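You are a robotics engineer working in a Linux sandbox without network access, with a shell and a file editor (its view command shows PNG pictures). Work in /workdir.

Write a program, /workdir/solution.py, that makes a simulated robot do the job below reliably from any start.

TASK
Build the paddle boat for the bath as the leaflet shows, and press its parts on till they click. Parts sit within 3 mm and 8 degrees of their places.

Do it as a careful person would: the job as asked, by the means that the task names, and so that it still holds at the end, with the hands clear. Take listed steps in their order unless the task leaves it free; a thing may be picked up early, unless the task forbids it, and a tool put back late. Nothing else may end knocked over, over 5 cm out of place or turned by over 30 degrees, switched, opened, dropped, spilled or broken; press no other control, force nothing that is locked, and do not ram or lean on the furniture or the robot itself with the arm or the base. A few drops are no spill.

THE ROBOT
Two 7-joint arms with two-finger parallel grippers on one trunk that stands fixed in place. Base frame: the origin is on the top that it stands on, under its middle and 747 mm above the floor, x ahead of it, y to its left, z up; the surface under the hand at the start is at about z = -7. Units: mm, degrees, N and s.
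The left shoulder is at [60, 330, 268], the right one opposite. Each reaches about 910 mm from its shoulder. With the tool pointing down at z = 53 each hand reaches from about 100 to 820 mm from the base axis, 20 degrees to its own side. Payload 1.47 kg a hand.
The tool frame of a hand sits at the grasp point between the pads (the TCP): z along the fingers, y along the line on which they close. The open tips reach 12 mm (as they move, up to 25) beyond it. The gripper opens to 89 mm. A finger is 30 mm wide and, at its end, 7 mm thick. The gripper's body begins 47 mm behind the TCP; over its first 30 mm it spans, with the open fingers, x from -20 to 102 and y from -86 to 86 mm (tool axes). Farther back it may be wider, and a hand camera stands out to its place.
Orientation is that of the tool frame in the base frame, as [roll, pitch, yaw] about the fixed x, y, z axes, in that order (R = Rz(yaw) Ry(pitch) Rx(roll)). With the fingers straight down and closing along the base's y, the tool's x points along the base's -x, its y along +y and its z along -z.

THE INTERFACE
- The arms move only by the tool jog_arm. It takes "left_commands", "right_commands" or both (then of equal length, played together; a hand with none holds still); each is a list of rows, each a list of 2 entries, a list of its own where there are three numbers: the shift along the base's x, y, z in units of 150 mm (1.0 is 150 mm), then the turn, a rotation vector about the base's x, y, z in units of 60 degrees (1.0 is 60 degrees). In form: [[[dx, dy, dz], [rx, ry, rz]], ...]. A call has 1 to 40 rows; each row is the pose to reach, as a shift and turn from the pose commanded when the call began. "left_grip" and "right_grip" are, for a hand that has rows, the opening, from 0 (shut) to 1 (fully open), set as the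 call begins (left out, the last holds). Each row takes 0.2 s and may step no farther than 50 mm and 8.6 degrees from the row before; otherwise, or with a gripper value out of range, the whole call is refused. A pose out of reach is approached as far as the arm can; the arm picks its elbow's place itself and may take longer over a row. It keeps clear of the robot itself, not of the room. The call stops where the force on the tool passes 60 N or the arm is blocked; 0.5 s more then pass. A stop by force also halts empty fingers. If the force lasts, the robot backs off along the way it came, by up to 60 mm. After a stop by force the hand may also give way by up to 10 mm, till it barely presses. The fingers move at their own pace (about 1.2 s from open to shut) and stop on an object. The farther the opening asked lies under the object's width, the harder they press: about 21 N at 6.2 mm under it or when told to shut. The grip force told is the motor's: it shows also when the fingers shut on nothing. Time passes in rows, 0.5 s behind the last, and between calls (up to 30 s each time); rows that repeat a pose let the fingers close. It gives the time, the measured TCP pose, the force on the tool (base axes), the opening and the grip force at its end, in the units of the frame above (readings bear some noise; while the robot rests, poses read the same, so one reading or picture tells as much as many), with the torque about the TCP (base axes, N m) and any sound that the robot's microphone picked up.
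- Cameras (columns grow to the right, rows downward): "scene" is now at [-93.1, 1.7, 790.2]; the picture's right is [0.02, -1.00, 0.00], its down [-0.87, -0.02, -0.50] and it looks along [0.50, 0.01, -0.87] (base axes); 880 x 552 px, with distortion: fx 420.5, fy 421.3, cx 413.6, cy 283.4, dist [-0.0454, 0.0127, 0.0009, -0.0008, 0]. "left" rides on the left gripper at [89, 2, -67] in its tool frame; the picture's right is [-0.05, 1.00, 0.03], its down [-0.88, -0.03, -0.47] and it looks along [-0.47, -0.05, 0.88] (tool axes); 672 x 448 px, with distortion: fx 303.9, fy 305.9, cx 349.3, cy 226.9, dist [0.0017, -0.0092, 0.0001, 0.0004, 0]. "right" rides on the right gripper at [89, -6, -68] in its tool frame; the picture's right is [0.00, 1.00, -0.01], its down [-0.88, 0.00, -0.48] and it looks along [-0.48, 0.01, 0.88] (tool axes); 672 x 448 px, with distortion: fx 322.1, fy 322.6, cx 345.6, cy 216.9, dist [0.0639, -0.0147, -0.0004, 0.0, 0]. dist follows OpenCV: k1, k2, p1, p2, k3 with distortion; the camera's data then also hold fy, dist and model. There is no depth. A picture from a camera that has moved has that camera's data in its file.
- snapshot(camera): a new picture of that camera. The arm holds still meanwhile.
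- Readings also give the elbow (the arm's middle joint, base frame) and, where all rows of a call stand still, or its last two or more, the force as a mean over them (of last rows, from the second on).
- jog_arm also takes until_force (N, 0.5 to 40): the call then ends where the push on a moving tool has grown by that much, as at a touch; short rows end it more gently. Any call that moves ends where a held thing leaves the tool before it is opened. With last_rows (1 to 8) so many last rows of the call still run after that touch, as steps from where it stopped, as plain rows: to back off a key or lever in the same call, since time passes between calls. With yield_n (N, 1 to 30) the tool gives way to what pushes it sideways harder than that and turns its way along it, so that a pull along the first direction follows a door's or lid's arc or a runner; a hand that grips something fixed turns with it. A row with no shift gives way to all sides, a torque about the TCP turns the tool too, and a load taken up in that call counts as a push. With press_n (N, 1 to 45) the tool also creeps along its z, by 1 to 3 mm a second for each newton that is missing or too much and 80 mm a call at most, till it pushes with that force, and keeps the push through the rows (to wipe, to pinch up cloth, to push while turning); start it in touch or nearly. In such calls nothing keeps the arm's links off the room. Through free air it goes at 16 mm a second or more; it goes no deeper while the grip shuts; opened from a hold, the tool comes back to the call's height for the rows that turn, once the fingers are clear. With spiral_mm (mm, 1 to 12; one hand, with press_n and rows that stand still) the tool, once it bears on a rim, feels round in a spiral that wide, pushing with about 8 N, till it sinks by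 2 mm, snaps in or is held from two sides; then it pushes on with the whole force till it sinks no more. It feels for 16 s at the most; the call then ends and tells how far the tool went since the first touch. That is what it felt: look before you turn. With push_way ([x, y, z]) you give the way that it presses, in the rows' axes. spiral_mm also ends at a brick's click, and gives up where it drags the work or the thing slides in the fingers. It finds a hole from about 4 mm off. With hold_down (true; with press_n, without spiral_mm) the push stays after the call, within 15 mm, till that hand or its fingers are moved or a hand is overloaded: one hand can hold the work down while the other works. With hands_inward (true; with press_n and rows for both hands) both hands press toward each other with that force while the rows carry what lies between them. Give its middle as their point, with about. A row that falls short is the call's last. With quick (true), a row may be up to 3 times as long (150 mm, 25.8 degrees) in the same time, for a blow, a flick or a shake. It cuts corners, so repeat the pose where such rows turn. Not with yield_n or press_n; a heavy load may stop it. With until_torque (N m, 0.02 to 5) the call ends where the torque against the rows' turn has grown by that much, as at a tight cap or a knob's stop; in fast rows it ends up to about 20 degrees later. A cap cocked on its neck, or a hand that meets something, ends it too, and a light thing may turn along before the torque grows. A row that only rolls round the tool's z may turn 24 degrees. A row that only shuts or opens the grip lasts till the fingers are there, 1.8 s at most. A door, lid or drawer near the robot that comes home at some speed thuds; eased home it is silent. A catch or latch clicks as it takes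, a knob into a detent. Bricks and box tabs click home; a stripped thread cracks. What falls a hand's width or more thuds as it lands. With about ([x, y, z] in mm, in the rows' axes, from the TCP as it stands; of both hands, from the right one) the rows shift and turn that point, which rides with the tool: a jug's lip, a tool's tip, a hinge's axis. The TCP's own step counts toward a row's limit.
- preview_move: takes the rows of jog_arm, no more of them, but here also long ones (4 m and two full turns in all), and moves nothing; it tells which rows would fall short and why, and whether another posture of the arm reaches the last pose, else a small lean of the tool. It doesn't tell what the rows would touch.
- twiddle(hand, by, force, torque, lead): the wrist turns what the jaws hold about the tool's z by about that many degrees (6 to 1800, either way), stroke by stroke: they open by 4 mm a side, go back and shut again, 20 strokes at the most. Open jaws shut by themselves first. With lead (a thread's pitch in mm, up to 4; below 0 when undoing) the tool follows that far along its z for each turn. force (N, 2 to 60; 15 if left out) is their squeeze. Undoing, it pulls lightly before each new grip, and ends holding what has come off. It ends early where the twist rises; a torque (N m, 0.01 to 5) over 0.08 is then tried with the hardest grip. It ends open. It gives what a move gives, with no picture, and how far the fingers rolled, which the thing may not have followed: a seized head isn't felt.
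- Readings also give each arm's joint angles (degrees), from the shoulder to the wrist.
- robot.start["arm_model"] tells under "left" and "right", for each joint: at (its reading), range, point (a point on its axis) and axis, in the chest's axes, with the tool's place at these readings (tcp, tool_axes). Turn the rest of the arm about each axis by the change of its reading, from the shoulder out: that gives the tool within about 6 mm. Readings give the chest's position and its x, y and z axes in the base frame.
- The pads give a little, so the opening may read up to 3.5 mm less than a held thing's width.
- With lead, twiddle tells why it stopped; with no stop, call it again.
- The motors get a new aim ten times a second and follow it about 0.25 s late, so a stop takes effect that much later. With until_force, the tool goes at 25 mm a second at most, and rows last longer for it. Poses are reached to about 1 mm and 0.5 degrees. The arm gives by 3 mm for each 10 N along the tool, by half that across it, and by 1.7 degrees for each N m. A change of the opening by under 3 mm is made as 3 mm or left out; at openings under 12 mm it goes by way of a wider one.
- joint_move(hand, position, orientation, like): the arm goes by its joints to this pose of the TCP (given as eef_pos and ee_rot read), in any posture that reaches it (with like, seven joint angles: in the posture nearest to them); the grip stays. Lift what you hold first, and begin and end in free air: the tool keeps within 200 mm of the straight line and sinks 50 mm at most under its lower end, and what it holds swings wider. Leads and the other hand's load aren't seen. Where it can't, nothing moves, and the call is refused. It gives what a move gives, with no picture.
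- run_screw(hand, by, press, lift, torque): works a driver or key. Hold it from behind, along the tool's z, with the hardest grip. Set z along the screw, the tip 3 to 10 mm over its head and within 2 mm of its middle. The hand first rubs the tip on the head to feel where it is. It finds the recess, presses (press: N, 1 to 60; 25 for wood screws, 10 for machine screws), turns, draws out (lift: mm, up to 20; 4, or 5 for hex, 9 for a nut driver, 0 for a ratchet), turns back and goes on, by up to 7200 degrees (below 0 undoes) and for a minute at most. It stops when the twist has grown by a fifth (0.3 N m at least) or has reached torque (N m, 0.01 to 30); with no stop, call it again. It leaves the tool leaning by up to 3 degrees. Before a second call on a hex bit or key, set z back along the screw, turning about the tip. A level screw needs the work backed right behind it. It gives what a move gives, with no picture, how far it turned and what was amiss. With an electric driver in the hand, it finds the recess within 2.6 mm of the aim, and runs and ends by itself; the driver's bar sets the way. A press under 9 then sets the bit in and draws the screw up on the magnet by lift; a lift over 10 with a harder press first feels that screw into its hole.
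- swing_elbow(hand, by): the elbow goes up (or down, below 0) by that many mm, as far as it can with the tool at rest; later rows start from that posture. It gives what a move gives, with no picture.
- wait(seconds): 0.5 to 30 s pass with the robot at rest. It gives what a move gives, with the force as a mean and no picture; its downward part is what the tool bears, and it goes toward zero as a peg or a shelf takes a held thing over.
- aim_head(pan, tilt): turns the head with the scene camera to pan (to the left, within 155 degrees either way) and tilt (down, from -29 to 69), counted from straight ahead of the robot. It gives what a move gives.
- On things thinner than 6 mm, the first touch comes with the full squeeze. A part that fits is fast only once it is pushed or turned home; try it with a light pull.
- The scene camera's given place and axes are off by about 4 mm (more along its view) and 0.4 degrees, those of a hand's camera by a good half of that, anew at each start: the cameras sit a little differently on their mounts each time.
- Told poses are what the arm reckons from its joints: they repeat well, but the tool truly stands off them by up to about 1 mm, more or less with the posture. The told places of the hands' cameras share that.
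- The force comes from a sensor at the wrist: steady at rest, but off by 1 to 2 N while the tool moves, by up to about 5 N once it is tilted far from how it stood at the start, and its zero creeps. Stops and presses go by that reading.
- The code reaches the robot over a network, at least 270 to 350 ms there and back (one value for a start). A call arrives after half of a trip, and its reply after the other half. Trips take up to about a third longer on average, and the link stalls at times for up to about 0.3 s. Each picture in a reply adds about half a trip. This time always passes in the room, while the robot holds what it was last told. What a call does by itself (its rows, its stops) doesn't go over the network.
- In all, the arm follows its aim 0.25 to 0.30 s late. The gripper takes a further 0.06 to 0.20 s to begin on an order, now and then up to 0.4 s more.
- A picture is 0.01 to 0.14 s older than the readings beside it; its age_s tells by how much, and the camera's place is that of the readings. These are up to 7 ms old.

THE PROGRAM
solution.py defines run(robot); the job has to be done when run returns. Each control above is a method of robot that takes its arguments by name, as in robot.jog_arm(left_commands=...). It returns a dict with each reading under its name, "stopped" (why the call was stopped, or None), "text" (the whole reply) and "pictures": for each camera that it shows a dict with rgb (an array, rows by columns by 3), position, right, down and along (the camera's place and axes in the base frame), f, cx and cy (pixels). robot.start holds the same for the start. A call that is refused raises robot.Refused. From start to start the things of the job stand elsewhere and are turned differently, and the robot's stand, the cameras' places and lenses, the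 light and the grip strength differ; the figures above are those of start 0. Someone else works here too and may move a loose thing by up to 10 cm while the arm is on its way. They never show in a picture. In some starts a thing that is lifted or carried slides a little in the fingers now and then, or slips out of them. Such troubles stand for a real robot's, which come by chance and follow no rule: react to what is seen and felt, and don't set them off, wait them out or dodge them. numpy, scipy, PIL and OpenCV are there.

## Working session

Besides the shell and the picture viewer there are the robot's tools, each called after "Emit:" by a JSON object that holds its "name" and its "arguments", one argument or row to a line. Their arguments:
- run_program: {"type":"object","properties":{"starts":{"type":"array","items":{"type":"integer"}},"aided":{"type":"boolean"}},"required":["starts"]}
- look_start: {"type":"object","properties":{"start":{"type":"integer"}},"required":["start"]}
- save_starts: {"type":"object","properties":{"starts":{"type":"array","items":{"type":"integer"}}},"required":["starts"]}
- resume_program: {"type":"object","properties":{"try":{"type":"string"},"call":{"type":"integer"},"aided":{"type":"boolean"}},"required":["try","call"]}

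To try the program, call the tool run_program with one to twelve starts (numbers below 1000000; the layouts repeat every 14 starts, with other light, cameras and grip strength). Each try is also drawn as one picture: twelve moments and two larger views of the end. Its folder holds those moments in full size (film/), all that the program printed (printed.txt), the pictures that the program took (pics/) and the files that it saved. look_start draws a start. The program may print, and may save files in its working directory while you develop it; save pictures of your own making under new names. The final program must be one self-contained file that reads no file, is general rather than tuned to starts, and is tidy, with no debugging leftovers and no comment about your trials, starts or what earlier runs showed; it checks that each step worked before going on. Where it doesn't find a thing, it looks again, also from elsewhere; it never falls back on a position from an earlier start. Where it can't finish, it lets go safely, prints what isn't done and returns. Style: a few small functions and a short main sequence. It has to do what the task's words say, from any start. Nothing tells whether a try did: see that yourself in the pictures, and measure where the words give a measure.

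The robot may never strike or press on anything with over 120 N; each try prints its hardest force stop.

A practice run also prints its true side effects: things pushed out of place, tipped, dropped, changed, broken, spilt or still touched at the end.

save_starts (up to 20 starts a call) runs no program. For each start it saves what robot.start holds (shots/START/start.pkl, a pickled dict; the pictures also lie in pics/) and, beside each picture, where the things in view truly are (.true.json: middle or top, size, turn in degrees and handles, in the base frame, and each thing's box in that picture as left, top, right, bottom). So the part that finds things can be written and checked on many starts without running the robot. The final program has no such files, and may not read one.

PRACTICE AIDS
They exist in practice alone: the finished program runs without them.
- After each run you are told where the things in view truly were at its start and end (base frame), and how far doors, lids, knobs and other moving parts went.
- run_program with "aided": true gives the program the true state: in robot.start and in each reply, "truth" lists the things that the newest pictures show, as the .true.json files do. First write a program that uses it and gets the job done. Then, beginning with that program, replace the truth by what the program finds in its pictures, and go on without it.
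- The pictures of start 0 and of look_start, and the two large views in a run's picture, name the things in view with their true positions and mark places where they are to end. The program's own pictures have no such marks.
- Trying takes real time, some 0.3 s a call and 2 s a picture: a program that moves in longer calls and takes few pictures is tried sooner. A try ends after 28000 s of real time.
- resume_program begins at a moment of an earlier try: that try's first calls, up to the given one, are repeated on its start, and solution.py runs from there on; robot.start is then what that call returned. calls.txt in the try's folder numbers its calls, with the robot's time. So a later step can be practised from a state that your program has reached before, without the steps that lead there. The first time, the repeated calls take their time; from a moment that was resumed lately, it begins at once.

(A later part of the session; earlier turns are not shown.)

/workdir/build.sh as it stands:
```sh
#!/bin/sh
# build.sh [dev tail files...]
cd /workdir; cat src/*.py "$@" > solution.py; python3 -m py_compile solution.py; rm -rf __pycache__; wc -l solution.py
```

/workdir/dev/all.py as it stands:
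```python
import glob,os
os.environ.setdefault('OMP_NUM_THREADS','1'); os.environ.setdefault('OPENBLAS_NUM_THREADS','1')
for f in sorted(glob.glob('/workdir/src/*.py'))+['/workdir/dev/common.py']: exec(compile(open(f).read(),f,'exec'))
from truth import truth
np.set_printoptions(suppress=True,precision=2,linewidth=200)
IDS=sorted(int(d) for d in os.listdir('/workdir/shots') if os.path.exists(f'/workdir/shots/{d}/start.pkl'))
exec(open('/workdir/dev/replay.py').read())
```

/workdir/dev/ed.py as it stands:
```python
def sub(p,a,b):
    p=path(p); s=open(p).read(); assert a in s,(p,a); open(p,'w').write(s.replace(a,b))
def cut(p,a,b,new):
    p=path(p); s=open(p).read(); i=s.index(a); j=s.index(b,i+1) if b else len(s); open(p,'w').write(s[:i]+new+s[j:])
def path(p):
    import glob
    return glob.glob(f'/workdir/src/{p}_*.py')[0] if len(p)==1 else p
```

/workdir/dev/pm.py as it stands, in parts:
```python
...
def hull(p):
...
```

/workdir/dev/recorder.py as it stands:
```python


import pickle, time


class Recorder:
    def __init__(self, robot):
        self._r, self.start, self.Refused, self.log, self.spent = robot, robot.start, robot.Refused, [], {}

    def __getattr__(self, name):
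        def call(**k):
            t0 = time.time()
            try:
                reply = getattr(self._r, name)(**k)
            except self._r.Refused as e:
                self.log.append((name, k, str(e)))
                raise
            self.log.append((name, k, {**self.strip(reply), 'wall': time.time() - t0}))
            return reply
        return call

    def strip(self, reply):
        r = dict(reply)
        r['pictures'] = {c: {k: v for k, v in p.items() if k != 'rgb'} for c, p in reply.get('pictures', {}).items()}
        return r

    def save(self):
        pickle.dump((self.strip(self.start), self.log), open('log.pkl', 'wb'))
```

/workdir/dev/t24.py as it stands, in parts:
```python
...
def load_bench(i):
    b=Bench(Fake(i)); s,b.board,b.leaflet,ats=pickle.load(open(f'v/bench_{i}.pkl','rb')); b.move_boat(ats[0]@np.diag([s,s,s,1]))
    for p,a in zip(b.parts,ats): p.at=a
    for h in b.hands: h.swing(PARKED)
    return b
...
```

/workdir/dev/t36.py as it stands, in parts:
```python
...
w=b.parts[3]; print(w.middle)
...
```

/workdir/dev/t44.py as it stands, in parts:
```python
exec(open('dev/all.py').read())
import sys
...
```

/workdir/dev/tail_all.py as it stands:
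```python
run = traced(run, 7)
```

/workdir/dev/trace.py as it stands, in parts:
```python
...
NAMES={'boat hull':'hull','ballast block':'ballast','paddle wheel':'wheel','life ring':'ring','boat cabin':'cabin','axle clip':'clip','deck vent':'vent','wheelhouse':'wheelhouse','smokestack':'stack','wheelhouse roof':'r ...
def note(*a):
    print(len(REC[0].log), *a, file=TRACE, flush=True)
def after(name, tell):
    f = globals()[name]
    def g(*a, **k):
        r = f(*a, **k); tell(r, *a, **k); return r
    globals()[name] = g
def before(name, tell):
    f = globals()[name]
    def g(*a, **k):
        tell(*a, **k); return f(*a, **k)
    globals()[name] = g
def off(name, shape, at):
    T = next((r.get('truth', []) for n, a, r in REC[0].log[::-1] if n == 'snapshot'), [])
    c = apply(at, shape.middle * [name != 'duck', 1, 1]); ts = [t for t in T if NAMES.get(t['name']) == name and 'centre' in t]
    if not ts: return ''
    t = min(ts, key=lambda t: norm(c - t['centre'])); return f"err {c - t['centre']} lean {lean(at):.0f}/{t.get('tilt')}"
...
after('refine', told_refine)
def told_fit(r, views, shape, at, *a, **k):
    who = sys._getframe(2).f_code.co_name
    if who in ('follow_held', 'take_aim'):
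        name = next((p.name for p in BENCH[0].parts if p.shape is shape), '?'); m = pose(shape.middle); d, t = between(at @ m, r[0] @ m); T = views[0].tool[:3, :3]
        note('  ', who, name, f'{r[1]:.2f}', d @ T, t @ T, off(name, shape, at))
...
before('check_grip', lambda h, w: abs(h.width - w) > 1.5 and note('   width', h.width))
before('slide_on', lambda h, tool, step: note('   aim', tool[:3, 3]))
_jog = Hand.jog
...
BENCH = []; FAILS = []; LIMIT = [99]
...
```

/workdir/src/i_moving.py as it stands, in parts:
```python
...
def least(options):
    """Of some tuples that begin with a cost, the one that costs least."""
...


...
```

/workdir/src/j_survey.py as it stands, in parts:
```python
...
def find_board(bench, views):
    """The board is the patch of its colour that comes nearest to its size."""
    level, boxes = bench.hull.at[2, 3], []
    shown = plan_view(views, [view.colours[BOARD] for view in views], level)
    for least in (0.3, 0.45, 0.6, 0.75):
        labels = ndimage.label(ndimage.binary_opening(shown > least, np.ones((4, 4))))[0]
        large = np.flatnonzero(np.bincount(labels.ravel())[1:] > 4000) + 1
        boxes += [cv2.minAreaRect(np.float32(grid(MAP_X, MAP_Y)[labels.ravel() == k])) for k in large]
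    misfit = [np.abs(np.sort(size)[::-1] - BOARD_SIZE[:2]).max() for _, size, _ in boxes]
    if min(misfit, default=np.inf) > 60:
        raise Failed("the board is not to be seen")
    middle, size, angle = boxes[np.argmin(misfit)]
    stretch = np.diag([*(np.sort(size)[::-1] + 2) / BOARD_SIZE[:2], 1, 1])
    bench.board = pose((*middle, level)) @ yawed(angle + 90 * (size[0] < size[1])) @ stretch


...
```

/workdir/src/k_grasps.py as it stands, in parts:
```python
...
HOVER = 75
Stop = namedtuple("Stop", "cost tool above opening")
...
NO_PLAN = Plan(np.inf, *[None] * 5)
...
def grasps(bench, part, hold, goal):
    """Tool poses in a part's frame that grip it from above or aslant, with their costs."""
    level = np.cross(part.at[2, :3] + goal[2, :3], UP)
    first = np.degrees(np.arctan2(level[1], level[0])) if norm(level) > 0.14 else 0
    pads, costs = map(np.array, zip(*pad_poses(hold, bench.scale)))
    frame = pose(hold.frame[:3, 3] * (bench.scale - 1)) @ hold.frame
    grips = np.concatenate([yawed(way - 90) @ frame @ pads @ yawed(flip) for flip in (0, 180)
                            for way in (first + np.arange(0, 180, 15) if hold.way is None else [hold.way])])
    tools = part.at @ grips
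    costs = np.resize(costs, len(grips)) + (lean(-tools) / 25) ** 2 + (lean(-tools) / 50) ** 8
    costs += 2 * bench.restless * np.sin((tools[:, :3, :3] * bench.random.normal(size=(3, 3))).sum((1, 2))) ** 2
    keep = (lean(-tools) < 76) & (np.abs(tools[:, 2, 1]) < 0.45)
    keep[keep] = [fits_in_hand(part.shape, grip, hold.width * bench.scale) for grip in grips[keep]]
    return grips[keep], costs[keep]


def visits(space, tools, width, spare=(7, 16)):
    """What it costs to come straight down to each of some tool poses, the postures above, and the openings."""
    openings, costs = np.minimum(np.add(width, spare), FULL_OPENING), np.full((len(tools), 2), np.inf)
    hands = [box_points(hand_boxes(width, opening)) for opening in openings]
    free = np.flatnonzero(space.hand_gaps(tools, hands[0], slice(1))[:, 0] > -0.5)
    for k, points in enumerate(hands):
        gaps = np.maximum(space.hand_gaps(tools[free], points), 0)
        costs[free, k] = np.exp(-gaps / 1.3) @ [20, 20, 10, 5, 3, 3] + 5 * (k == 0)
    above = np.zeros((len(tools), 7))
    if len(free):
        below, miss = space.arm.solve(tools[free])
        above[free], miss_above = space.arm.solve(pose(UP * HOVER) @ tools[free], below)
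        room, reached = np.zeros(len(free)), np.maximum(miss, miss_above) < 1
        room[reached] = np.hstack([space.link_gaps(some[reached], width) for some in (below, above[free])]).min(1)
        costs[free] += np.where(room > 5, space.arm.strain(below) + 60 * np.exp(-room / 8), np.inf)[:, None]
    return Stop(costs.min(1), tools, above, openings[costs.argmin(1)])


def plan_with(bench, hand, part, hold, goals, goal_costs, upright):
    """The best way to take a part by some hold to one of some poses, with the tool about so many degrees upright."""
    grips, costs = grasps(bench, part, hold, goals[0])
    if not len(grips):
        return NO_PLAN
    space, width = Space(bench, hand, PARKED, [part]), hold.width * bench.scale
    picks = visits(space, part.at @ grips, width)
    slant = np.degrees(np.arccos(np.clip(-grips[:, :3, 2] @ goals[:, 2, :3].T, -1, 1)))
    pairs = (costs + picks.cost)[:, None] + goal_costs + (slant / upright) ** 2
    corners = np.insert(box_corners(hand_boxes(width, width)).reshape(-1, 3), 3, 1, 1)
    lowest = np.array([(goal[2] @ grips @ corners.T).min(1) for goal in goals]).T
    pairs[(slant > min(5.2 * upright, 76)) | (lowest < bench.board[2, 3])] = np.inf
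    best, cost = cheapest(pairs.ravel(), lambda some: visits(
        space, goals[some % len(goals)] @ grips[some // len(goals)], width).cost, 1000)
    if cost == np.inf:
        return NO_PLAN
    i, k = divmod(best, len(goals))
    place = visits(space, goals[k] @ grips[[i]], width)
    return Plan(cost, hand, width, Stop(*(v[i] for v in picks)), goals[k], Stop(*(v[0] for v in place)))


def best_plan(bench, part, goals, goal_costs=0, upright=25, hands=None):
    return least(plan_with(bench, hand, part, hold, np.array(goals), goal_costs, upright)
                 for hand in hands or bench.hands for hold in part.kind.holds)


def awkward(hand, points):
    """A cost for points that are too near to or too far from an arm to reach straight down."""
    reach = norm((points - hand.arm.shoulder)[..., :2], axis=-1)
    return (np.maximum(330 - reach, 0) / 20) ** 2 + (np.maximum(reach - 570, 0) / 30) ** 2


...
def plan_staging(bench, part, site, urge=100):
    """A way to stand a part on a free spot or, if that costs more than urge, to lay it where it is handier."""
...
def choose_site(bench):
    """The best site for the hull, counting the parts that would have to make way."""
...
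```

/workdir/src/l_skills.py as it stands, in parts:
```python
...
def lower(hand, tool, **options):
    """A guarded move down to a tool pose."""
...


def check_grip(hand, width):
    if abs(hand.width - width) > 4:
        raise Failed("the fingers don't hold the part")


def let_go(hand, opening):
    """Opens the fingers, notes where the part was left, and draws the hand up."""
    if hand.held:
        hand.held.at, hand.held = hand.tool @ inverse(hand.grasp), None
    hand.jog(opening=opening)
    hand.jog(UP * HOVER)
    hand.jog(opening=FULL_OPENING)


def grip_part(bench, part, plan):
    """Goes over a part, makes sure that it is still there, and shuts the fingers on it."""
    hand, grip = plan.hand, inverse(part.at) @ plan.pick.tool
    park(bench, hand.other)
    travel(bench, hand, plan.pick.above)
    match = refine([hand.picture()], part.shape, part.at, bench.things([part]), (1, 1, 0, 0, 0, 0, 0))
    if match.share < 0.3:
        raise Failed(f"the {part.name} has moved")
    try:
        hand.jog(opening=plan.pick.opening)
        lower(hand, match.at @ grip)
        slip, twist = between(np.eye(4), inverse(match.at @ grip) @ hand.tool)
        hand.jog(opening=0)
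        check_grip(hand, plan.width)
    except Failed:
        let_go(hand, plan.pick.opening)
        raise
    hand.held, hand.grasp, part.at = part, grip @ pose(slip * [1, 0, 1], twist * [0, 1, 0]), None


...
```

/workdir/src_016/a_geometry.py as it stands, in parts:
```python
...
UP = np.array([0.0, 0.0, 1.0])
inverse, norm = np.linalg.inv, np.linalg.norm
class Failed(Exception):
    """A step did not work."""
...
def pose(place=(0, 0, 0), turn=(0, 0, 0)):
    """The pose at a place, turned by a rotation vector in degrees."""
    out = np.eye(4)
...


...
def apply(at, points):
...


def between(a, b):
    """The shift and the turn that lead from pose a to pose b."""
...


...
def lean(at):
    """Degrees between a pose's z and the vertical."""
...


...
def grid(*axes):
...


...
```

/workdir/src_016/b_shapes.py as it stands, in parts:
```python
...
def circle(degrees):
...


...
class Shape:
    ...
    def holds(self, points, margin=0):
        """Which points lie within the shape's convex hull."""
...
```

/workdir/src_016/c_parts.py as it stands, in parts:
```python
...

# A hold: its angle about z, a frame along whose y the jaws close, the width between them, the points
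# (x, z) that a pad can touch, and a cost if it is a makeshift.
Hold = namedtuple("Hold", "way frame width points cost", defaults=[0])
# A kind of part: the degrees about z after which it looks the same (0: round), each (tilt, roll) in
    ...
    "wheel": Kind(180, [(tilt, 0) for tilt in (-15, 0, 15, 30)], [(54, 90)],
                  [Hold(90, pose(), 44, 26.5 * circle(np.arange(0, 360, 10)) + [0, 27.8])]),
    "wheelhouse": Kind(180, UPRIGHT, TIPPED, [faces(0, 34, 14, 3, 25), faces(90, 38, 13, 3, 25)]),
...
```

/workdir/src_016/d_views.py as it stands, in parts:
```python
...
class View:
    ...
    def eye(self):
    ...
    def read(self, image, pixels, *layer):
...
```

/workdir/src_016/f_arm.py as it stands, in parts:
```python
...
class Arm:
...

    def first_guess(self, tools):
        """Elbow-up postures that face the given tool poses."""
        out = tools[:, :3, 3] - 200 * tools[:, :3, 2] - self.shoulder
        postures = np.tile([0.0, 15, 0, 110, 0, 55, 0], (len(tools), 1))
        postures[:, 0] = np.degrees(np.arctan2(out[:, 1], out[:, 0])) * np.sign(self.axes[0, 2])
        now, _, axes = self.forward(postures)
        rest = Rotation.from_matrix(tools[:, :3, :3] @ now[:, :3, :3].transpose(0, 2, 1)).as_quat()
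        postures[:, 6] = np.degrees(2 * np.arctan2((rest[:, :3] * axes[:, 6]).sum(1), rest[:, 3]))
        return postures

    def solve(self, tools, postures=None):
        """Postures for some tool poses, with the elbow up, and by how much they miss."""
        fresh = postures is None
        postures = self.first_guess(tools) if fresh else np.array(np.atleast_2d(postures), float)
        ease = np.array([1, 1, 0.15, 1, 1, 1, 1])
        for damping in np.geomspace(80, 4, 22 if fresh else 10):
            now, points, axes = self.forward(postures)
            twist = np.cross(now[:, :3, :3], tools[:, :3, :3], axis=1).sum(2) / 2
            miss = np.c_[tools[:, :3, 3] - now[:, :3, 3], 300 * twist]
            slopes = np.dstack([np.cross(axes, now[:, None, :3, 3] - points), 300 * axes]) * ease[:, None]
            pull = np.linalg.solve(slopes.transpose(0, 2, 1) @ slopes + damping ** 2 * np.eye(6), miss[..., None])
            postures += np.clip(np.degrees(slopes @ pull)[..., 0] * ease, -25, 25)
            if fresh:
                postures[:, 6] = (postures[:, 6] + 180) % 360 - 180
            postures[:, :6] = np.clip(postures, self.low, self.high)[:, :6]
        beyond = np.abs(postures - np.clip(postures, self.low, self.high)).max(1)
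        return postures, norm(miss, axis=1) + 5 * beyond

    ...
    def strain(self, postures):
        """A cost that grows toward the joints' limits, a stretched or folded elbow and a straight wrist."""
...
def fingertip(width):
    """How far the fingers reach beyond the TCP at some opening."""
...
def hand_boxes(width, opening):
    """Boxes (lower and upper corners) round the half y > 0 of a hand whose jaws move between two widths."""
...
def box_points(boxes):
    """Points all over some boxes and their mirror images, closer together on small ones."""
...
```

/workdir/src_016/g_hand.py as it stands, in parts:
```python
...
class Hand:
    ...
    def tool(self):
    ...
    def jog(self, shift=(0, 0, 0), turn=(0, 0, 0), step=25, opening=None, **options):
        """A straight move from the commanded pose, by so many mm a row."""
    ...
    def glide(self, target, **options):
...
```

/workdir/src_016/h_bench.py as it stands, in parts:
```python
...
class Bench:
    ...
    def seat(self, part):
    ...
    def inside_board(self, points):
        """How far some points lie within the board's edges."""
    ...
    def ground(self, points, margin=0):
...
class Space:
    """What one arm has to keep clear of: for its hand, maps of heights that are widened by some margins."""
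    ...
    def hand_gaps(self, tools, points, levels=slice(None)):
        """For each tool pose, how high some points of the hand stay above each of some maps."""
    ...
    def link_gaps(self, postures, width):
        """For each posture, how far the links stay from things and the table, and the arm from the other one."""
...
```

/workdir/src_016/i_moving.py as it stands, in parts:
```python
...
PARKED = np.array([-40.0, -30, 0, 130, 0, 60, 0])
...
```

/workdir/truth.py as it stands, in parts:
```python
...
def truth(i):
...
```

```bash
cd /workdir && python3 - <<'E'
exec(open('dev/ed.py').read())
sub('dev/trace.py',"before('slide_on', lambda h, tool, step: note('   aim', tool[:3, 3]))","""def told_aim(r, b, h):
    f = sys._getframe(2)
    if f.f_code.co_name == 'slide_on': note('   aim', f.f_locals['over'](0)[:3, 3], r)
after('take_aim', told_aim)
def told_boat(r, views, shape, at, *a, **k):
    if sys._getframe(2).f_code.co_name == 'fit_boat':
        d, t = between(at, r[0] @ np.diag([1 / norm(r[0][:3, 0])] * 3 + [1])); note('   fit_boat', f'{r[1]:.2f}', d, t, off('hull', BENCH[0].hull.shape, r[0]))
after('fit', told_boat)""")
sub('dev/trace.py',"""def told_fit(r, views, shape, at, *a, **k):
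    who = sys._getframe(2).f_code.co_name""","""def told_fit(r, views, shape, at, *a, **k):
    who = sys._getframe(3).f_code.co_name""")
sub('j','for least in (0.3','for cutoff in (0.3'); sub('j','shown > least','shown > cutoff')
exec(open('dev/all.py').read())
for i in IDS:
    T=truth(i)
    out=[]
    for t in (T.values() if isinstance(T,dict) else T):
        if t['name'] in NAMES and 'centre' in t:
            c=np.array(t['centre']); d=[norm(c[:2]-[60,y]) for y in (330,-330)]
            if min(d)>780 or min(d)<170: out.append((NAMES[t['name']],c.tolist(),round(min(d)),t.get('turn',t.get('yaw'))))
    print(i%14,i,out)
E
cat dev/t36.py; cat dev/fake.py
```

```text
0 0 [('wheel', [956.0, 172.0, 23.0], 910, 23.0), ('vent', [857.0, 8.0, 10.0], 860, -135.0)]
1 1 []
2 2 [('clip', [835.0, -64.0, 12.0], 819, -88.0), ('vent', [820.0, 83.0, 15.0], 799, -48.0)]
3 3 [('ballast', [191.0, 428.0, 16.0], 164, 170.0)]
4 4 []
5 5 [('vent', [95.0, 213.0, 9.0], 122, 154.0), ('flag', [196.0, 367.0, 13.0], 141, -110.0)]
6 6 [('clip', [862.0, -69.0, 10.0], 843, -76.0), ('vent', [820.0, -81.0, 13.0], 800, 21.0), ('wheelhouse', [178.0, -240.0, 12.0], 148, 23.0)]
7 7 [('clip', [190.0, 281.0, 10.0], 139, 69.0), ('crown', [125.0, 478.0, 3.0], 162, 106.0)]
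8 8 [('clip', [869.0, -296.0, 8.0], 810, -115.0), ('mast', [843.0, -174.0, 9.0], 798, -150.0)]
10 10 []
11 11 [('ring', [157.0, 441.0, 12.0], 147, 64.0), ('clip', [166.0, 343.0, 14.0], 107, 53.0), ('clip', [167.0, 219.0, 14.0], 154, 33.0)]
12 12 [('vent', [856.0, 146.0, 12.0], 817, -6.0)]
13 13 [('clip', [136.0, 399.0, 0.0], 103, -83.0), ('crown', [158.0, 452.0, 7.0], 156, -69.0)]
1 15 []
2 16 [('clip', [835.0, -64.0, 12.0], 819, -88.0), ('vent', [818.0, 86.0, 15.0], 796, -48.0)]
3 17 [('ballast', [191.0, 428.0, 16.0], 164, 170.0)]
4 18 []
5 19 [('vent', [110.0, 202.0, 9.0], 137, 108.0)]
6 20 [('clip', [862.0, -69.0, 10.0], 843, -76.0), ('vent', [822.0, -80.0, 13.0], 802, 21.0), ('wheelhouse', [178.0, -240.0, 12.0], 148, 23.0)]
7 21 [('clip', [190.0, 281.0, 10.0], 139, 69.0), ('crown', [125.0, 478.0, 3.0], 162, 106.0)]
8 22 [('clip', [869.0, -296.0, 8.0], 810, -115.0), ('mast', [843.0, -175.0, 9.0], 798, -150.0)]
10 24 []
11 25 [('ring', [158.0, 441.0, 12.0], 148, 64.0), ('clip', [166.0, 343.0, 14.0], 107, 53.0), ('clip', [167.0, 219.0, 14.0], 154, 33.0)]
12 26 [('vent', [855.0, 146.0, 12.0], 816, -13.0)]
13 27 [('clip', [135.0, 399.0, 0.0], 102, -83.0), ('crown', [158.0, 452.0, 7.0], 156, -69.0)]
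0 28 [('wheel', [916.0, 154.0, 22.0], 874, -158.0), ('vent', [861.0, 9.0, 10.0], 863, -80.0)]
0 42 [('wheel', [951.0, 169.0, 23.0], 905, 23.0), ('vent', [861.0, 0.0, 8.0], 866, -88.0)]
0 56 [('wheel', [955.0, 176.0, 23.0], 908, 25.0), ('vent', [861.0, 0.0, 8.0], 866, -119.0)]
7 1001 [('clip', [189.0, 281.0, 10.0], 138, 69.0), ('crown', [125.0, 478.0, 3.0], 162, 106.0)]
8 1002 [('clip', [869.0, -296.0, 8.0], 810, -115.0), ('mast', [843.0, -175.0, 9.0], 798, -150.0)]
10 1004 []
11 1005 [('ring', [157.0, 441.0, 12.0], 147, 64.0), ('clip', [166.0, 343.0, 14.0], 107, 53.0), ('clip', [167.0, 219.0, 14.0], 154, 33.0)]
2 5000 [('clip', [835.0, -64.0, 12.0], 819, -88.0), ('vent', [818.0, 85.0, 15.0], 797, -48.0)]
3 5001 []
7 77777 [('clip', [189.0, 281.0, 10.0], 138, 69.0), ('crown', [125.0, 478.0, 3.0], 162, 106.0)]
4 123456 []
3 654321 []
__name__='x'; exec(open('dev/t24.py').read())
from scipy.optimize import minimize
b=load_bench(0); h=b.hands[0]; A=h.arm; print(A.low,A.high,b.scale)
w=b.parts[3]; print(w.middle)
for i in (0,28,42,56): print([(t['centre'],t['yaw'],t['size']) for t in truth(i) if t['name']=='paddle wheel'],[(t['name'],t['centre'],t['size']) for t in truth(i) if 'centre' in t and t['centre'][0]>960 and t['centre'][2]>-10 and t['name']!='paddle wheel'][:2])
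for skew in (0,10,20,33,45):
  row=[]
  for ln in (50,60,70,76,85):
    def f(q):
        T=A.forward(q)[0][0]; tip=apply(T,[0,0,23]); r=(tip-A.shoulder)[:2]; z=T[:3,2]
        sk=np.degrees(np.arctan2(np.cross(np.r_[r,0],np.r_[z[:2],0])[2],r@z[:2]))
        return -norm(r)+3*(lean(-T)-ln)**2+(tip[2]-30)**2+3*(sk-skew)**2+3e3*T[2,1]**2
    best=min((minimize(f,q0,bounds=list(zip(A.low,A.high))) for q0 in ([0,80,0,20,0,0,0],[0,80,0,20,60,30,-60],[0,80,0,20,-60,30,60],[0,80,0,20,60,-30,-60],[0,80,0,20,-60,-30,60])),key=lambda r:r.fun)
    row.append((ln,round(-best.fun)))
  print(skew,row,best.x.round())
class Fake:
    class Refused(Exception): pass
    def __init__(s,i):
        s.start=pickle.load(open(f'/workdir/shots/{i}/start.pkl','rb')); s.s=dict(s.start); C=pose(s.s['chest position']); C[:3,:3]=np.transpose(s.s['chest axes'])
        s.arms={h:Arm(s.s['arm_model'][h],C) for h in HANDS}; s.n=0; s.quiet=True
    def set(s,h,q):
        T=s.arms[h].forward(q)[0][0]; s.s[h+'_joint angles']=list(q); s.s[h+'_eef_pos']=list(T[:3,3]); s.s[h+'_ee_rot']=list(Rotation.from_matrix(T[:3,:3]).as_euler('xyz',True)); s.n+=1
        return {**s.s,'stopped':None}
    def joint_move(s,hand,position,orientation,like):
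        if not s.quiet: print('  jm',hand,np.round(like),np.round(position))
        return s.set(hand,like)
    def jog_arm(s,**k):
        h='left' if 'left_commands' in k else 'right'; r=np.array(k[h+'_commands'][-1]); q=s.s[h+'_joint angles']; T=s.arms[h].forward(q)[0][0]; T2=pose(turn=r[1]*60)@T; T2[:3,3]=T[:3,3]+r[0]*150
        if h+'_grip' in k: s.s[h+'_gripper_width']=88.8*k[h+'_grip']
        return s.set(h,s.arms[h].solve(T2[None],q)[0][0])
    def snapshot(s,camera): return s.start
```

```bash
cd /workdir && python3 - <<'E'
exec(open('dev/ed.py').read())
sub('c','''# A hold: its angle about z, a frame along whose y the jaws close, the width between them, the points
# (x, z) that a pad can touch, and a cost if it is a makeshift.
Hold = namedtuple("Hold", "way frame width points cost", defaults=[0])''','''def axle_end(side, angle):
    """A hold on one end of the wheel's axle, with the jaws closing at some angle about it."""
    return Hold(0, pose((32 * side, 0, 27.8), (angle, 0, 0)), 8.2, grid(range(-4, 5), [0]), cost=100, slope=1)


# A hold: its angle about z, a frame along whose y the jaws close, the width between them, the points
# (x, z) that a pad can touch, a cost if it is a makeshift, and how steeply the jaws may close.
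Hold = namedtuple("Hold", "way frame width points cost slope", defaults=[0, 0.45])''')
sub('c','''[Hold(90, pose(), 44, 26.5 * circle(np.arange(0, 360, 10)) + [0, 27.8])]),''','''[Hold(90, pose(), 44, 26.5 * circle(np.arange(0, 360, 10)) + [0, 27.8]),
                   *(axle_end(side, angle) for side in (-1, 1) for angle in range(0, 180, 10))]),''')
sub('k','(np.abs(tools[:, 2, 1]) < 0.45)','(np.abs(tools[:, 2, 1]) < hold.slope)')
cut('k','    return least(plan_with(bench, hand, part, hold, np.array(goals)','def awkward','''    best = NO_PLAN
    for hold, hand in itertools.product(part.kind.holds, hands or bench.hands):
        if hold.cost < best.cost and norm((part.middle - hand.arm.shoulder)[:2]) < 950:
            best = least([best, plan_with(bench, hand, part, hold, np.array(goals), goal_costs, upright)])
    return best


''')
sub('l','''    if abs(hand.width - width) > 4:
        raise Failed("the fingers don't hold the part")
''','''    if abs(hand.width - width) > 4:
        raise Failed("the fingers don't hold the part")


def drawn_back(tool):
    """A tool pose, drawn back so that a finger that is under a part can pass it."""
    return tool @ pose(UP * -16 * abs(tool[2, 1]))
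''')
sub('l','''    hand.jog(opening=opening)
    hand.jog(UP * HOVER)''','''    hand.jog(opening=opening)
    hand.glide(drawn_back(hand.tool))
    hand.jog(UP * HOVER)''')
sub('l','''        lower(hand, match.at @ grip)
''','''        lower(hand, drawn_back(match.at @ grip))
        lower(hand, match.at @ grip)
''')
E
cat > dev/t45.py <<'E'
__name__='x'; exec(open('dev/t24.py').read())
b=load_bench(0); w=b.parts[3]; site=choose_site(b); b.hull.at=site
for p in b.parts[1:3]: p.at=b.seat(p); p.mounted=True
print(w.middle,b.scale,b.inside_board(w.middle))
base=w.at.copy()
for dx in (0,-5,4):
    w.at=pose((dx,0,0))@base; t0=time.time()
    pl=plan_staging(b,w,site,85); print(dx,pl.cost,time.time()-t0)
    if pl.cost<np.inf: print(pl.width,pl.pick.cost,pl.place.cost,lean(-pl.pick.tool),pl.pick.tool[2,1],pl.pick.above,pl.hand.arm.solve(pl.pick.tool[None])[0],pl.pick.opening,inverse(w.at)@pl.pick.tool@[0,0,fingertip(8),1])
E
python3 dev/t45.py; python3 dev/t36.py
```

```text
[955.78 172.27  23.34] 1.0486906959559985 -98.20434702763725
0 inf 8.348747730255127
-5 inf 8.2475426197052
4 inf 7.7801642417907715
[-170. -111. -170.    2. -170.  -90. -170.] [170. 113. 170. 176. 170. 173. 170.] 1.0486906959559985
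[955.78 172.27  23.34]
[([956.0, 172.0, 23.0], 23.0, [58.0, 82.0, 58.0])] []
[([916.0, 154.0, 22.0], -158.0, [58.0, 82.0, 58.0])] []
[([951.0, 169.0, 23.0], 23.0, [58.0, 82.0, 58.0])] []
[([955.0, 176.0, 23.0], 25.0, [58.0, 82.0, 58.0])] []
0 [(50, 893), (60, 898), (70, 891), (76, 885), (85, 896)] [ -0.  93.  18.  23. 170.  20.  -9.]
10 [(50, 891), (60, 898), (70, 897), (76, 896), (85, 898)] [  -0.  111. -132.   23.   -0.    0.  -44.]
20 [(50, 885), (60, 894), (70, 897), (76, 897), (85, 896)] [   0.  110. -111.   23.   -0.   12.  -62.]
33 [(50, 868), (60, 878), (70, 882), (76, 882), (85, 878)] [ -0. 109. -99.  23.  -0.  28. -70.]
45 [(50, 843), (60, 851), (70, 853), (76, 852), (85, 845)] [ -0. 108. -92.  23.  -0.  44. -73.]
```

```bash
cd /workdir && cat > dev/t46.py <<'E'
__name__='x'; exec(open('dev/t24.py').read())
b=load_bench(0); w=b.parts[3]; h=b.hands[0]; sp=Space(b,h,PARKED,[w])
print(b.ground(w.middle))
for hold in w.kind.holds[1:]:
    g,c=grasps(b,w,hold,np.eye(4))
    if not len(g): continue
    T=w.at@g; width=hold.width*b.scale
    gap=sp.hand_gaps(T,box_points(hand_boxes(width,width+7)),slice(1))[:,0]
    q,m=h.arm.solve(T); i=m.argmin(); ok=gap>-0.5
    j=np.where(ok,m,1e9).argmin()
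    if m[i]<25: print(hold.frame[0,3],round(lean(hold.frame)),len(g),'best reach',m[i].round(1),gap[i].round(1),lean(-T[i]).round(),T[i][2,1].round(2),q[i].round(),'| free',m[j].round(1),lean(-T[j]).round(),T[j][2,1].round(2),q[j].round(),g[j]@[0,0,fingertip(width),1])
E
python3 dev/t46.py
```

```text
-6.754226575423981
-32.0 30 246 best reach 24.7 -1.8 48.0 0.5 [ 4. 64.  6. 46. 63.  9. 55.] | free 26.0 48.0 -0.5 [  2. 111.   2.   2.  15.  57. -76.] [ 4.76 36.66 20.9   1.  ]
-32.0 40 244 best reach 3.6 8.2 48.0 -0.64 [  6.  91.   3.  23.  20.  20. -89.] | free 3.6 48.0 -0.64 [  6.  91.   3.  23.  20.  20. -89.] [ 5.18 43.71 22.98  1.  ]
-32.0 50 190 best reach 0.0 10.8 53.0 -0.77 [  7.  86.  -2.  34. -22.   8. -47.] | free 0.0 53.0 -0.77 [  7.  86.  -2.  34. -22.   8. -47.] [ 4.99 43.94 24.97  1.  ]
-32.0 60 194 best reach 0.0 1.0 62.0 0.87 [  6. 104.  -4.   7. -34.   9. 143.] | free 0.0 62.0 0.87 [  6. 104.  -4.   7. -34.   9. 143.] [ 5.64 43.94 25.9   1.  ]
-32.0 70 120 best reach 0.0 -2.6 70.0 0.94 [  10.   88.   -4.   28. -100.   20. -153.] | free 2.1 75.0 0.94 [  8.  94.   5.  17. 122.  10. -26.] [ 4.87 37.71 27.38  1.  ]
```

```bash
cd /workdir && cat >> dev/t46.py <<'E'
    k=np.flatnonzero(ok&(m<1))
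    if len(k):
        qa,ma=h.arm.solve(pose(UP*HOVER)@T[k],q[k]); L=sp.link_gaps(q[k],width); La=sp.link_gaps(qa,width)
        for n,i in enumerate(k): print('    ',lean(-T[i]).round(),T[i][2,1].round(2),(g[i]@[0,0,fingertip(width),1])[:3].round(),c[i].round(),gap[i].round(),q[i].round(),qa[n].round(),ma[n].round(1),L[n].round(),La[n].round())
print(apply(inverse(b.leaflet),w.middle),apply(inverse(b.leaflet),h.arm.shoulder))
E
python3 dev/t46.py | cut -c1-200 | head -50
```

```text
-6.754226575423981
-32.0 30 246 best reach 24.7 -1.8 48.0 0.5 [ 4. 64.  6. 46. 63.  9. 55.] | free 26.0 48.0 -0.5 [  2. 111.   2.   2.  15.  57. -76.] [ 4.76 36.66 20.9   1.  ]
-32.0 40 244 best reach 3.6 8.2 48.0 -0.64 [  6.  91.   3.  23.  20.  20. -89.] | free 3.6 48.0 -0.64 [  6.  91.   3.  23.  20.  20. -89.] [ 5.18 43.71 22.98  1.  ]
-32.0 50 190 best reach 0.0 10.8 53.0 -0.77 [  7.  86.  -2.  34. -22.   8. -47.] | free 0.0 53.0 -0.77 [  7.  86.  -2.  34. -22.   8. -47.] [ 4.99 43.94 24.97  1.  ]
     56.0 0.77 [ 2. 34. 28.] 125.0 12.0 [ 9. 88.  3. 33. 29.  4. 79.] [ 8. 73.  3. 48. 29.  4. 79.] 0.0 [-25.  53. 456.] [  9. 128. 458.]
     56.0 0.77 [ 4. 38. 26.] 127.0 10.0 [ 9. 88.  3. 33. 30.  4. 77.] [ 8. 73.  3. 48. 31.  4. 77.] 0.0 [-27.  53. 457.] [  8. 127. 459.]
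     56.0 0.77 [ 5. 42. 25.] 128.0 9.0 [ 8. 88.  3. 33. 32.  4. 75.] [ 8. 73.  3. 48. 32.  4. 75.] 0.0 [-28.  52. 458.] [  7. 127. 460.]
     56.0 0.77 [ 6. 44. 24.] 129.0 8.0 [ 8. 88.  3. 33. 33.  4. 74.] [ 8. 73.  3. 48. 33.  4. 74.] 0.0 [-28.  52. 459.] [  6. 127. 461.]
     56.0 0.77 [ 6. 40. 25.] 125.0 9.0 [ 8. 89.  3. 31. 30.  5. 77.] [ 8. 73.  3. 47. 31.  4. 76.] 0.0 [-30.  51. 458.] [  6. 126. 460.]
     56.0 0.77 [ 6. 42. 24.] 126.0 8.0 [ 8. 89.  3. 31. 31.  5. 76.] [ 8. 73.  3. 47. 32.  4. 75.] 0.0 [-30.  51. 459.] [  5. 126. 461.]
     56.0 0.77 [ 6. 39. 24.] 122.0 8.0 [ 8. 90.  3. 29. 27.  6. 80.] [ 8. 74.  3. 46. 30.  4. 78.] 0.0 [-35.  49. 459.] [  4. 125. 460.]
     56.0 0.77 [ 7. 41. 23.] 124.0 7.0 [ 8. 90.  3. 29. 28.  6. 79.] [ 8. 74.  3. 46. 31.  4. 77.] 0.0 [-35.  48. 460.] [  4. 125. 460.]
     56.0 0.77 [ 8. 40. 22.] 122.0 7.0 [ 8. 93.  3. 24. 24.  8. 83.] [ 8. 75.  3. 46. 30.  5. 78.] 0.0 [-43.  45. 462.] [  1. 123. 461.]
     53.0 0.77 [ 4. 42. 26.] 126.0 11.0 [  7.  87.  -2.  33. -22.   8. 133.] [  8.  72.  -2.  47. -22.   8. 132.] 0.0 [-32.  62. 468.] [  7. 137. 466.]
     53.0 0.77 [ 5. 44. 25.] 127.0 11.0 [  7.  86.  -2.  34. -22.   8. 133.] [  7.  72.  -2.  48. -22.   8. 132.] 0.0 [-32.  61. 469.] [  7. 136. 467.]
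     53.0 0.77 [ 5. 40. 25.] 123.0 11.0 [  7.  88.  -2.  31. -21.   9. 132.] [  8.  73.  -2.  46. -22.   9. 132.] 0.0 [-34.  61. 467.] [  5. 136. 466.]
     53.0 0.77 [ 5. 43. 25.] 124.0 10.0 [  7.  87.  -2.  32. -21.   8. 132.] [  8.  73.  -2.  47. -21.   8. 131.] 0.0 [-34.  61. 468.] [  5. 136. 467.]
     53.0 0.77 [ 6. 40. 24.] 120.0 10.0 [  8.  90.  -2.  28. -19.  11. 130.] [  8.  74.  -2.  45. -21.   9. 131.] 0.0 [-38.  59. 467.] [  3. 135. 466.]
     53.0 0.77 [ 7. 42. 24.] 122.0 10.0 [  7.  89.  -2.  29. -20.  10. 130.] [  8.  73.  -2.  46. -21.   9. 131.] 0.0 [-38.  59. 468.] [  3. 134. 467.]
     53.0 0.77 [ 7. 39. 23.] 119.0 9.0 [  8.  93.  -2.  22. -16.  13. 127.] [  8.  74.  -2.  44. -20.   9. 130.] 0.0 [-45.  58. 467.] [  2. 134. 465.]
     53.0 0.77 [ 8. 42. 23.] 121.0 9.0 [  8.  93.  -2.  23. -17.  13. 127.] [  8.  74.  -2.  45. -20.   9. 130.] 0.0 [-46.  57. 468.] [  1. 133. 466.]
     60.0 -0.77 [ 2. 34. 28.] 128.0 8.0 [   8.   90.    3.   25.   65.   14. -137.] [   7.   74.    3.   42.   68.   13. -140.] 0.0 [-37.  60. 462.] [  2. 135. 463.]
     60.0 -0.77 [ 4. 38. 26.] 130.0 6.0 [   7.   91.    3.   23.   63.   15. -136.] [   7.   74.    3.   42.   68.   13. -141.] 0.0 [-42.  58. 464.] [ -1. 133. 465.]
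     60.0 -0.77 [ 6. 41. 24.] 132.0 4.0 [   7.   93.    3.   21.   61.   15. -133.] [   7.   74.    3.   42.   68.   14. -141.] 0.0 [-48.  57. 466.] [ -3. 132. 467.]
     60.0 -0.77 [ 7. 43. 23.] 133.0 3.0 [   7.   95.    3.   19.   59.   16. -132.] [   6.   75.    3.   42.   68.   14. -141.] 0.0 [-52.  56. 468.] [ -5. 131. 468.]
     60.0 -0.77 [ 2. 33. 28.] 125.0 8.0 [   8.   92.    3.   23.   62.   14. -134.] [   7.   74.    3.   42.   68.   13. -140.] 0.0 [-40.  60. 462.] [  1. 135. 463.]
     60.0 -0.77 [ 4. 36. 26.] 127.0 6.0 [   7.   94.    3.   19.   59.   15. -131.] [   7.   75.    3.   42.   68.   13. -140.] 0.0 [-49.  58. 465.] [ -2. 133. 465.]
     60.0 -0.77 [ 6. 40. 24.] 128.0 4.0 [   7.   95.    4.   19.   58.   16. -131.] [   7.   75.    4.   41.   67.   14. -140.] 0.0 [-51.  57. 466.] [ -5. 132. 467.]
     60.0 -0.77 [ 2. 31. 27.] 122.0 7.0 [   8.   94.    4.   19.   57.   15. -130.] [   7.   75.    4.   41.   66.   13. -138.] 0.0 [-47.  60. 463.] [ -1. 135. 463.]
     56.0 -0.77 [ 2. 34. 28.] 125.0 12.0 [   9.   88.    3.   33.   29.    4. -101.] [   8.   73.    3.   48.   29.    4. -101.] 0.0 [-25.  53. 456.] [  9. 128. 458.]
     56.0 -0.77 [ 4. 38. 26.] 127.0 10.0 [   9.   88.    3.   33.   30.    4. -103.] [   8.   73.    3.   48.   31.    4. -103.] 0.0 [-26.  53. 457.] [  8. 127. 459.]
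     56.0 -0.77 [ 5. 42. 25.] 128.0 9.0 [   8.   88.    3.   33.   32.    4. -105.] [   8.   73.    3.   48.   32.    4. -105.] 0.0 [-28.  52. 458.] [  7. 127. 460.]
     56.0 -0.77 [ 6. 44. 24.] 129.0 8.0 [   8.   88.    3.   33.   33.    4. -106.] [   8.   73.    3.   48.   33.    4. -106.] 0.0 [-28.  52. 458.] [  6. 127. 461.]
     56.0 -0.77 [ 6. 40. 25.] 125.0 9.0 [   8.   89.    3.   32.   30.    5. -103.] [   8.   73.    3.   47.   31.    4. -104.] 0.0 [-30.  51. 458.] [  6. 126. 460.]
     56.0 -0.77 [ 6. 42. 24.] 126.0 8.0 [   8.   89.    3.   32.   31.    5. -104.] [   8.   73.    3.   47.   32.    4. -105.] 0.0 [-30.  51. 459.] [  5. 126. 461.]
     56.0 -0.77 [ 6. 39. 24.] 122.0 8.0 [   8.   90.    3.   29.   27.    6. -100.] [   8.   74.    3.   47.   30.    4. -102.] 0.0 [-34.  49. 459.] [  4. 125. 460.]
     56.0 -0.77 [ 7. 41. 23.] 124.0 7.0 [   8.   90.    3.   29.   28.    6. -101.] [   8.   74.    3.   47.   31.    4. -103.] 0.0 [-35.  48. 460.] [  4. 125. 460.]
     56.0 -0.77 [ 8. 40. 22.] 122.0 7.0 [  8.  93.   3.  24.  24.   8. -97.] [   8.   75.    3.   46.   30.    5. -102.] 0.0 [-43.  45. 462.] [  2. 123. 461.]
     53.0 -0.77 [ 4. 42. 26.] 126.0 11.0 [  7.  87.  -2.  33. -22.   8. -47.] [  8.  72.  -2.  47. -22.   8. -48.] 0.0 [-32.  62. 468.] [  7. 137. 466.]
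     53.0 -0.77 [ 5. 44. 25.] 127.0 11.0 [  7.  86.  -2.  34. -22.   8. -47.] [  7.  72.  -2.  48. -22.   8. -48.] 0.0 [-32.  61. 469.] [  7. 136. 467.]
     53.0 -0.77 [ 5. 40. 25.] 123.0 11.0 [  7.  88.  -2.  31. -21.   9. -48.] [  8.  73.  -2.  46. -22.   9. -48.] 0.0 [-34.  61. 467.] [  5. 136. 466.]
     53.0 -0.77 [ 5. 43. 25.] 124.0 10.0 [  7.  87.  -2.  32. -21.   8. -48.] [  8.  73.  -2.  47. -21.   8. -48.] 0.0 [-34.  61. 468.] [  5. 135. 467.]
     53.0 -0.77 [ 6. 40. 24.] 120.0 10.0 [  8.  90.  -2.  28. -19.  11. -50.] [  8.  74.  -2.  45. -21.   9. -49.] 0.0 [-38.  59. 467.] [  3. 135. 466.]
     53.0 -0.77 [ 7. 42. 24.] 122.0 10.0 [  7.  89.  -2.  29. -20.  10. -50.] [  8.  73.  -2.  46. -21.   9. -49.] 0.0 [-38.  59. 468.] [  3. 134. 467.]
     53.0 -0.77 [ 7. 39. 23.] 119.0 9.0 [  8.  93.  -2.  22. -16.  13. -53.] [  8.  74.  -2.  44. -20.   9. -50.] 0.0 [-45.  57. 467.] [  2. 134. 465.]
     53.0 -0.77 [ 8. 42. 23.] 121.0 9.0 [  8.  93.  -2.  23. -17.  12. -53.] [  8.  74.  -2.  45. -20.   9. -50.] 0.0 [-46.  57. 468.] [  1. 133. 466.]
-32.0 60 194 best reach 0.0 1.0 62.0 0.87 [  6. 104.  -4.   7. -34.   9. 143.] | free 0.0 62.0 0.87 [  6. 104.  -4.   7. -34.   9. 143.] [ 5.64 43.94 25.9   1.  ]
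     64.0 0.87 [ 4. 38. 27.] 133.0 2.0 [  3.  93.   8.  31. -22.  -8. 117.] [  4.  75.   5.  52. -14. -12. 114.] 0.0 [-62.   4. 481.] [-17.  78. 481.]
     64.0 0.87 [ 6. 42. 26.] 135.0 1.0 [  3.  93.   9.  31. -22.  -8. 116.] [  3.  75.   5.  52. -14. -12. 113.] 0.0 [-65.   3. 483.] [-20.  77. 483.]
     64.0 0.87 [ 7. 44. 25.] 136.0 0.0 [  2.  94.  10.  31. -22.  -8. 115.] [  3.  75.   6.  52. -14. -12. 112.] 0.0 [-66.   2. 484.] [-21.  76. 484.]
```

View /workdir/start0/pics/000_scene.png

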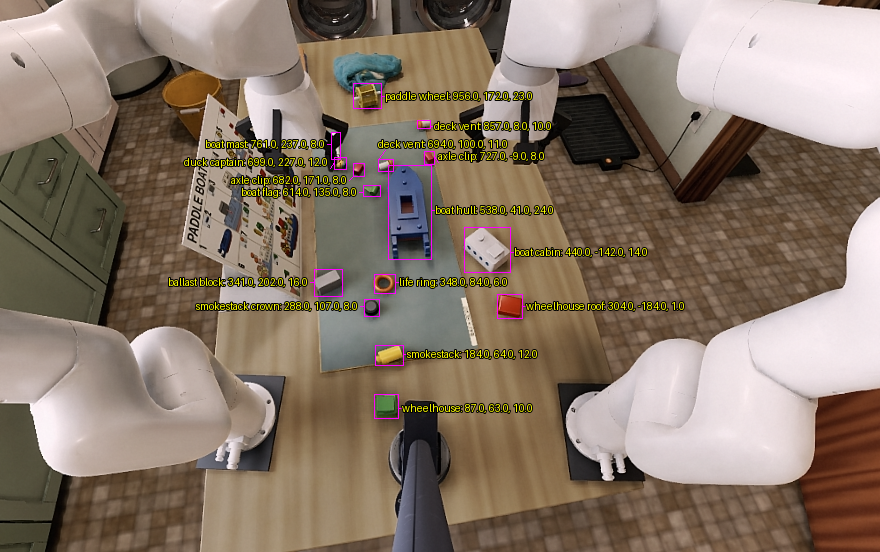

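```bash
cd /workdir && python3 - <<'E'
exec(open('dev/ed.py').read())
sub('f','''    def first_guess(self, tools):
        """Elbow-up postures that face the given tool poses."""''','''    def first_guess(self, tools, swivel):
        """Postures that face the given tool poses."""''')
sub('f','np.tile([0.0, 15, 0, 110, 0, 55, 0]','np.tile([0.0, 15, swivel, 110, 0, 55, 0]')
sub('f','''    def solve(self, tools, postures=None):
        """Postures for some tool poses, with the elbow up, and by how much they miss."""''','''    def solve(self, tools, postures=None, swivel=0):
        """Postures for some tool poses, near given ones or with the elbow up, and by how much they miss."""''')
sub('f','self.first_guess(tools) if fresh','self.first_guess(tools, swivel) if fresh')
cut('k','    above = np.zeros((len(tools), 7))','def plan_with','''    above, arm_costs = np.zeros((len(tools), 7)), np.full(len(tools), np.inf)
    for swivel in (0, -45, 45):
        if len(free):
            below, miss = space.arm.solve(tools[free], swivel=swivel)
            above[free], miss_above = space.arm.solve(pose(UP * HOVER) @ tools[free], below)
            room, reached = np.zeros(len(free)), np.maximum(miss, miss_above) < 1
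            room[reached] = np.hstack([space.link_gaps(some[reached], width) for some in (below, above[free])]).min(1)
            arm_costs[free] = np.where(room > 5, space.arm.strain(below) + 60 * np.exp(-room / 8), np.inf)
            free = free[reached & (room <= 5)]
    return Stop(costs.min(1) + arm_costs, tools, above, openings[costs.argmin(1)])


''')
E
python3 dev/t45.py; python3 dev/t24.py 0
```

```text
[955.78 172.27  23.34] 1.0486906959559985 -98.20434702763725
0 159.72470098836186 7.915726900100708
8.599263706839187 14.70610263541051 2.0629244856586886 60.536081258588915 -0.8666506485907274 [ 29.4   81.75 -47.14  48.61  17.16   6.54 -46.99] [[  9.2   90.03  -2.92  24.7  -67.26  18.33  -4.87]] 24.59926370683919 [ 4.05 41.37 26.82  1.  ]
-5 148.35915727715138 8.25228214263916
8.599263706839187 12.65964894398877 1.1417272677424741 52.82913353104728 -0.7668502566134537 [ 26.46  78.7  -39.76  45.33  59.73  14.39 -93.41] [[  7.28  83.87  -2.42  38.1  -26.21   6.06 -43.08]] 24.59926370683919 [ 4.77 40.34 25.15  1.  ]
4 inf 7.684218168258667
== 0 site [509.  34.] 120 2s; hull r5(0,0) 0/0; ballas r11(0,2) 1/0; cabin r5(0,0) 1/0; wheel~ l160(15,2) 61/61 16s; wheel l7(0,0) 0/0; clip~[45] l14(1,0) 2/0; clip r20(0,4) 0/0; clip~ r17(1,1) 10/10; clip r20(0,4) 0/0; vent~ l40(4,6) 13/70; vent l12(0,3) 0/0 10s; vent~ l86(50,0) 45/40 13s; vent l14(0,3) 0/0 10s; stack~ r33(7,3) 20/70; stack r9(1,0) 10/10; wheelh l32(7,1) 16/20; ring r25(3,3) 0/0; crown r14(1,3) 0/0; roof l26(12,1) 4/0; duck~ l80(38,4) 59/40; duck r11(0,3) 0/0; mast~ l53(15,0) 55/40; mast l6(0,0) 0/0 24s; flag l68(20,14) 31/60 12s 151
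```

```bash
cd /workdir && ./build.sh dev/recorder.py dev/trace.py dev/tail_all.py && df -h /workdir | tail -1 && du -sh runs
```

```text
1908 solution.py
/dev/vda        252G  2.6G   79G   4% /
924M	runs
```

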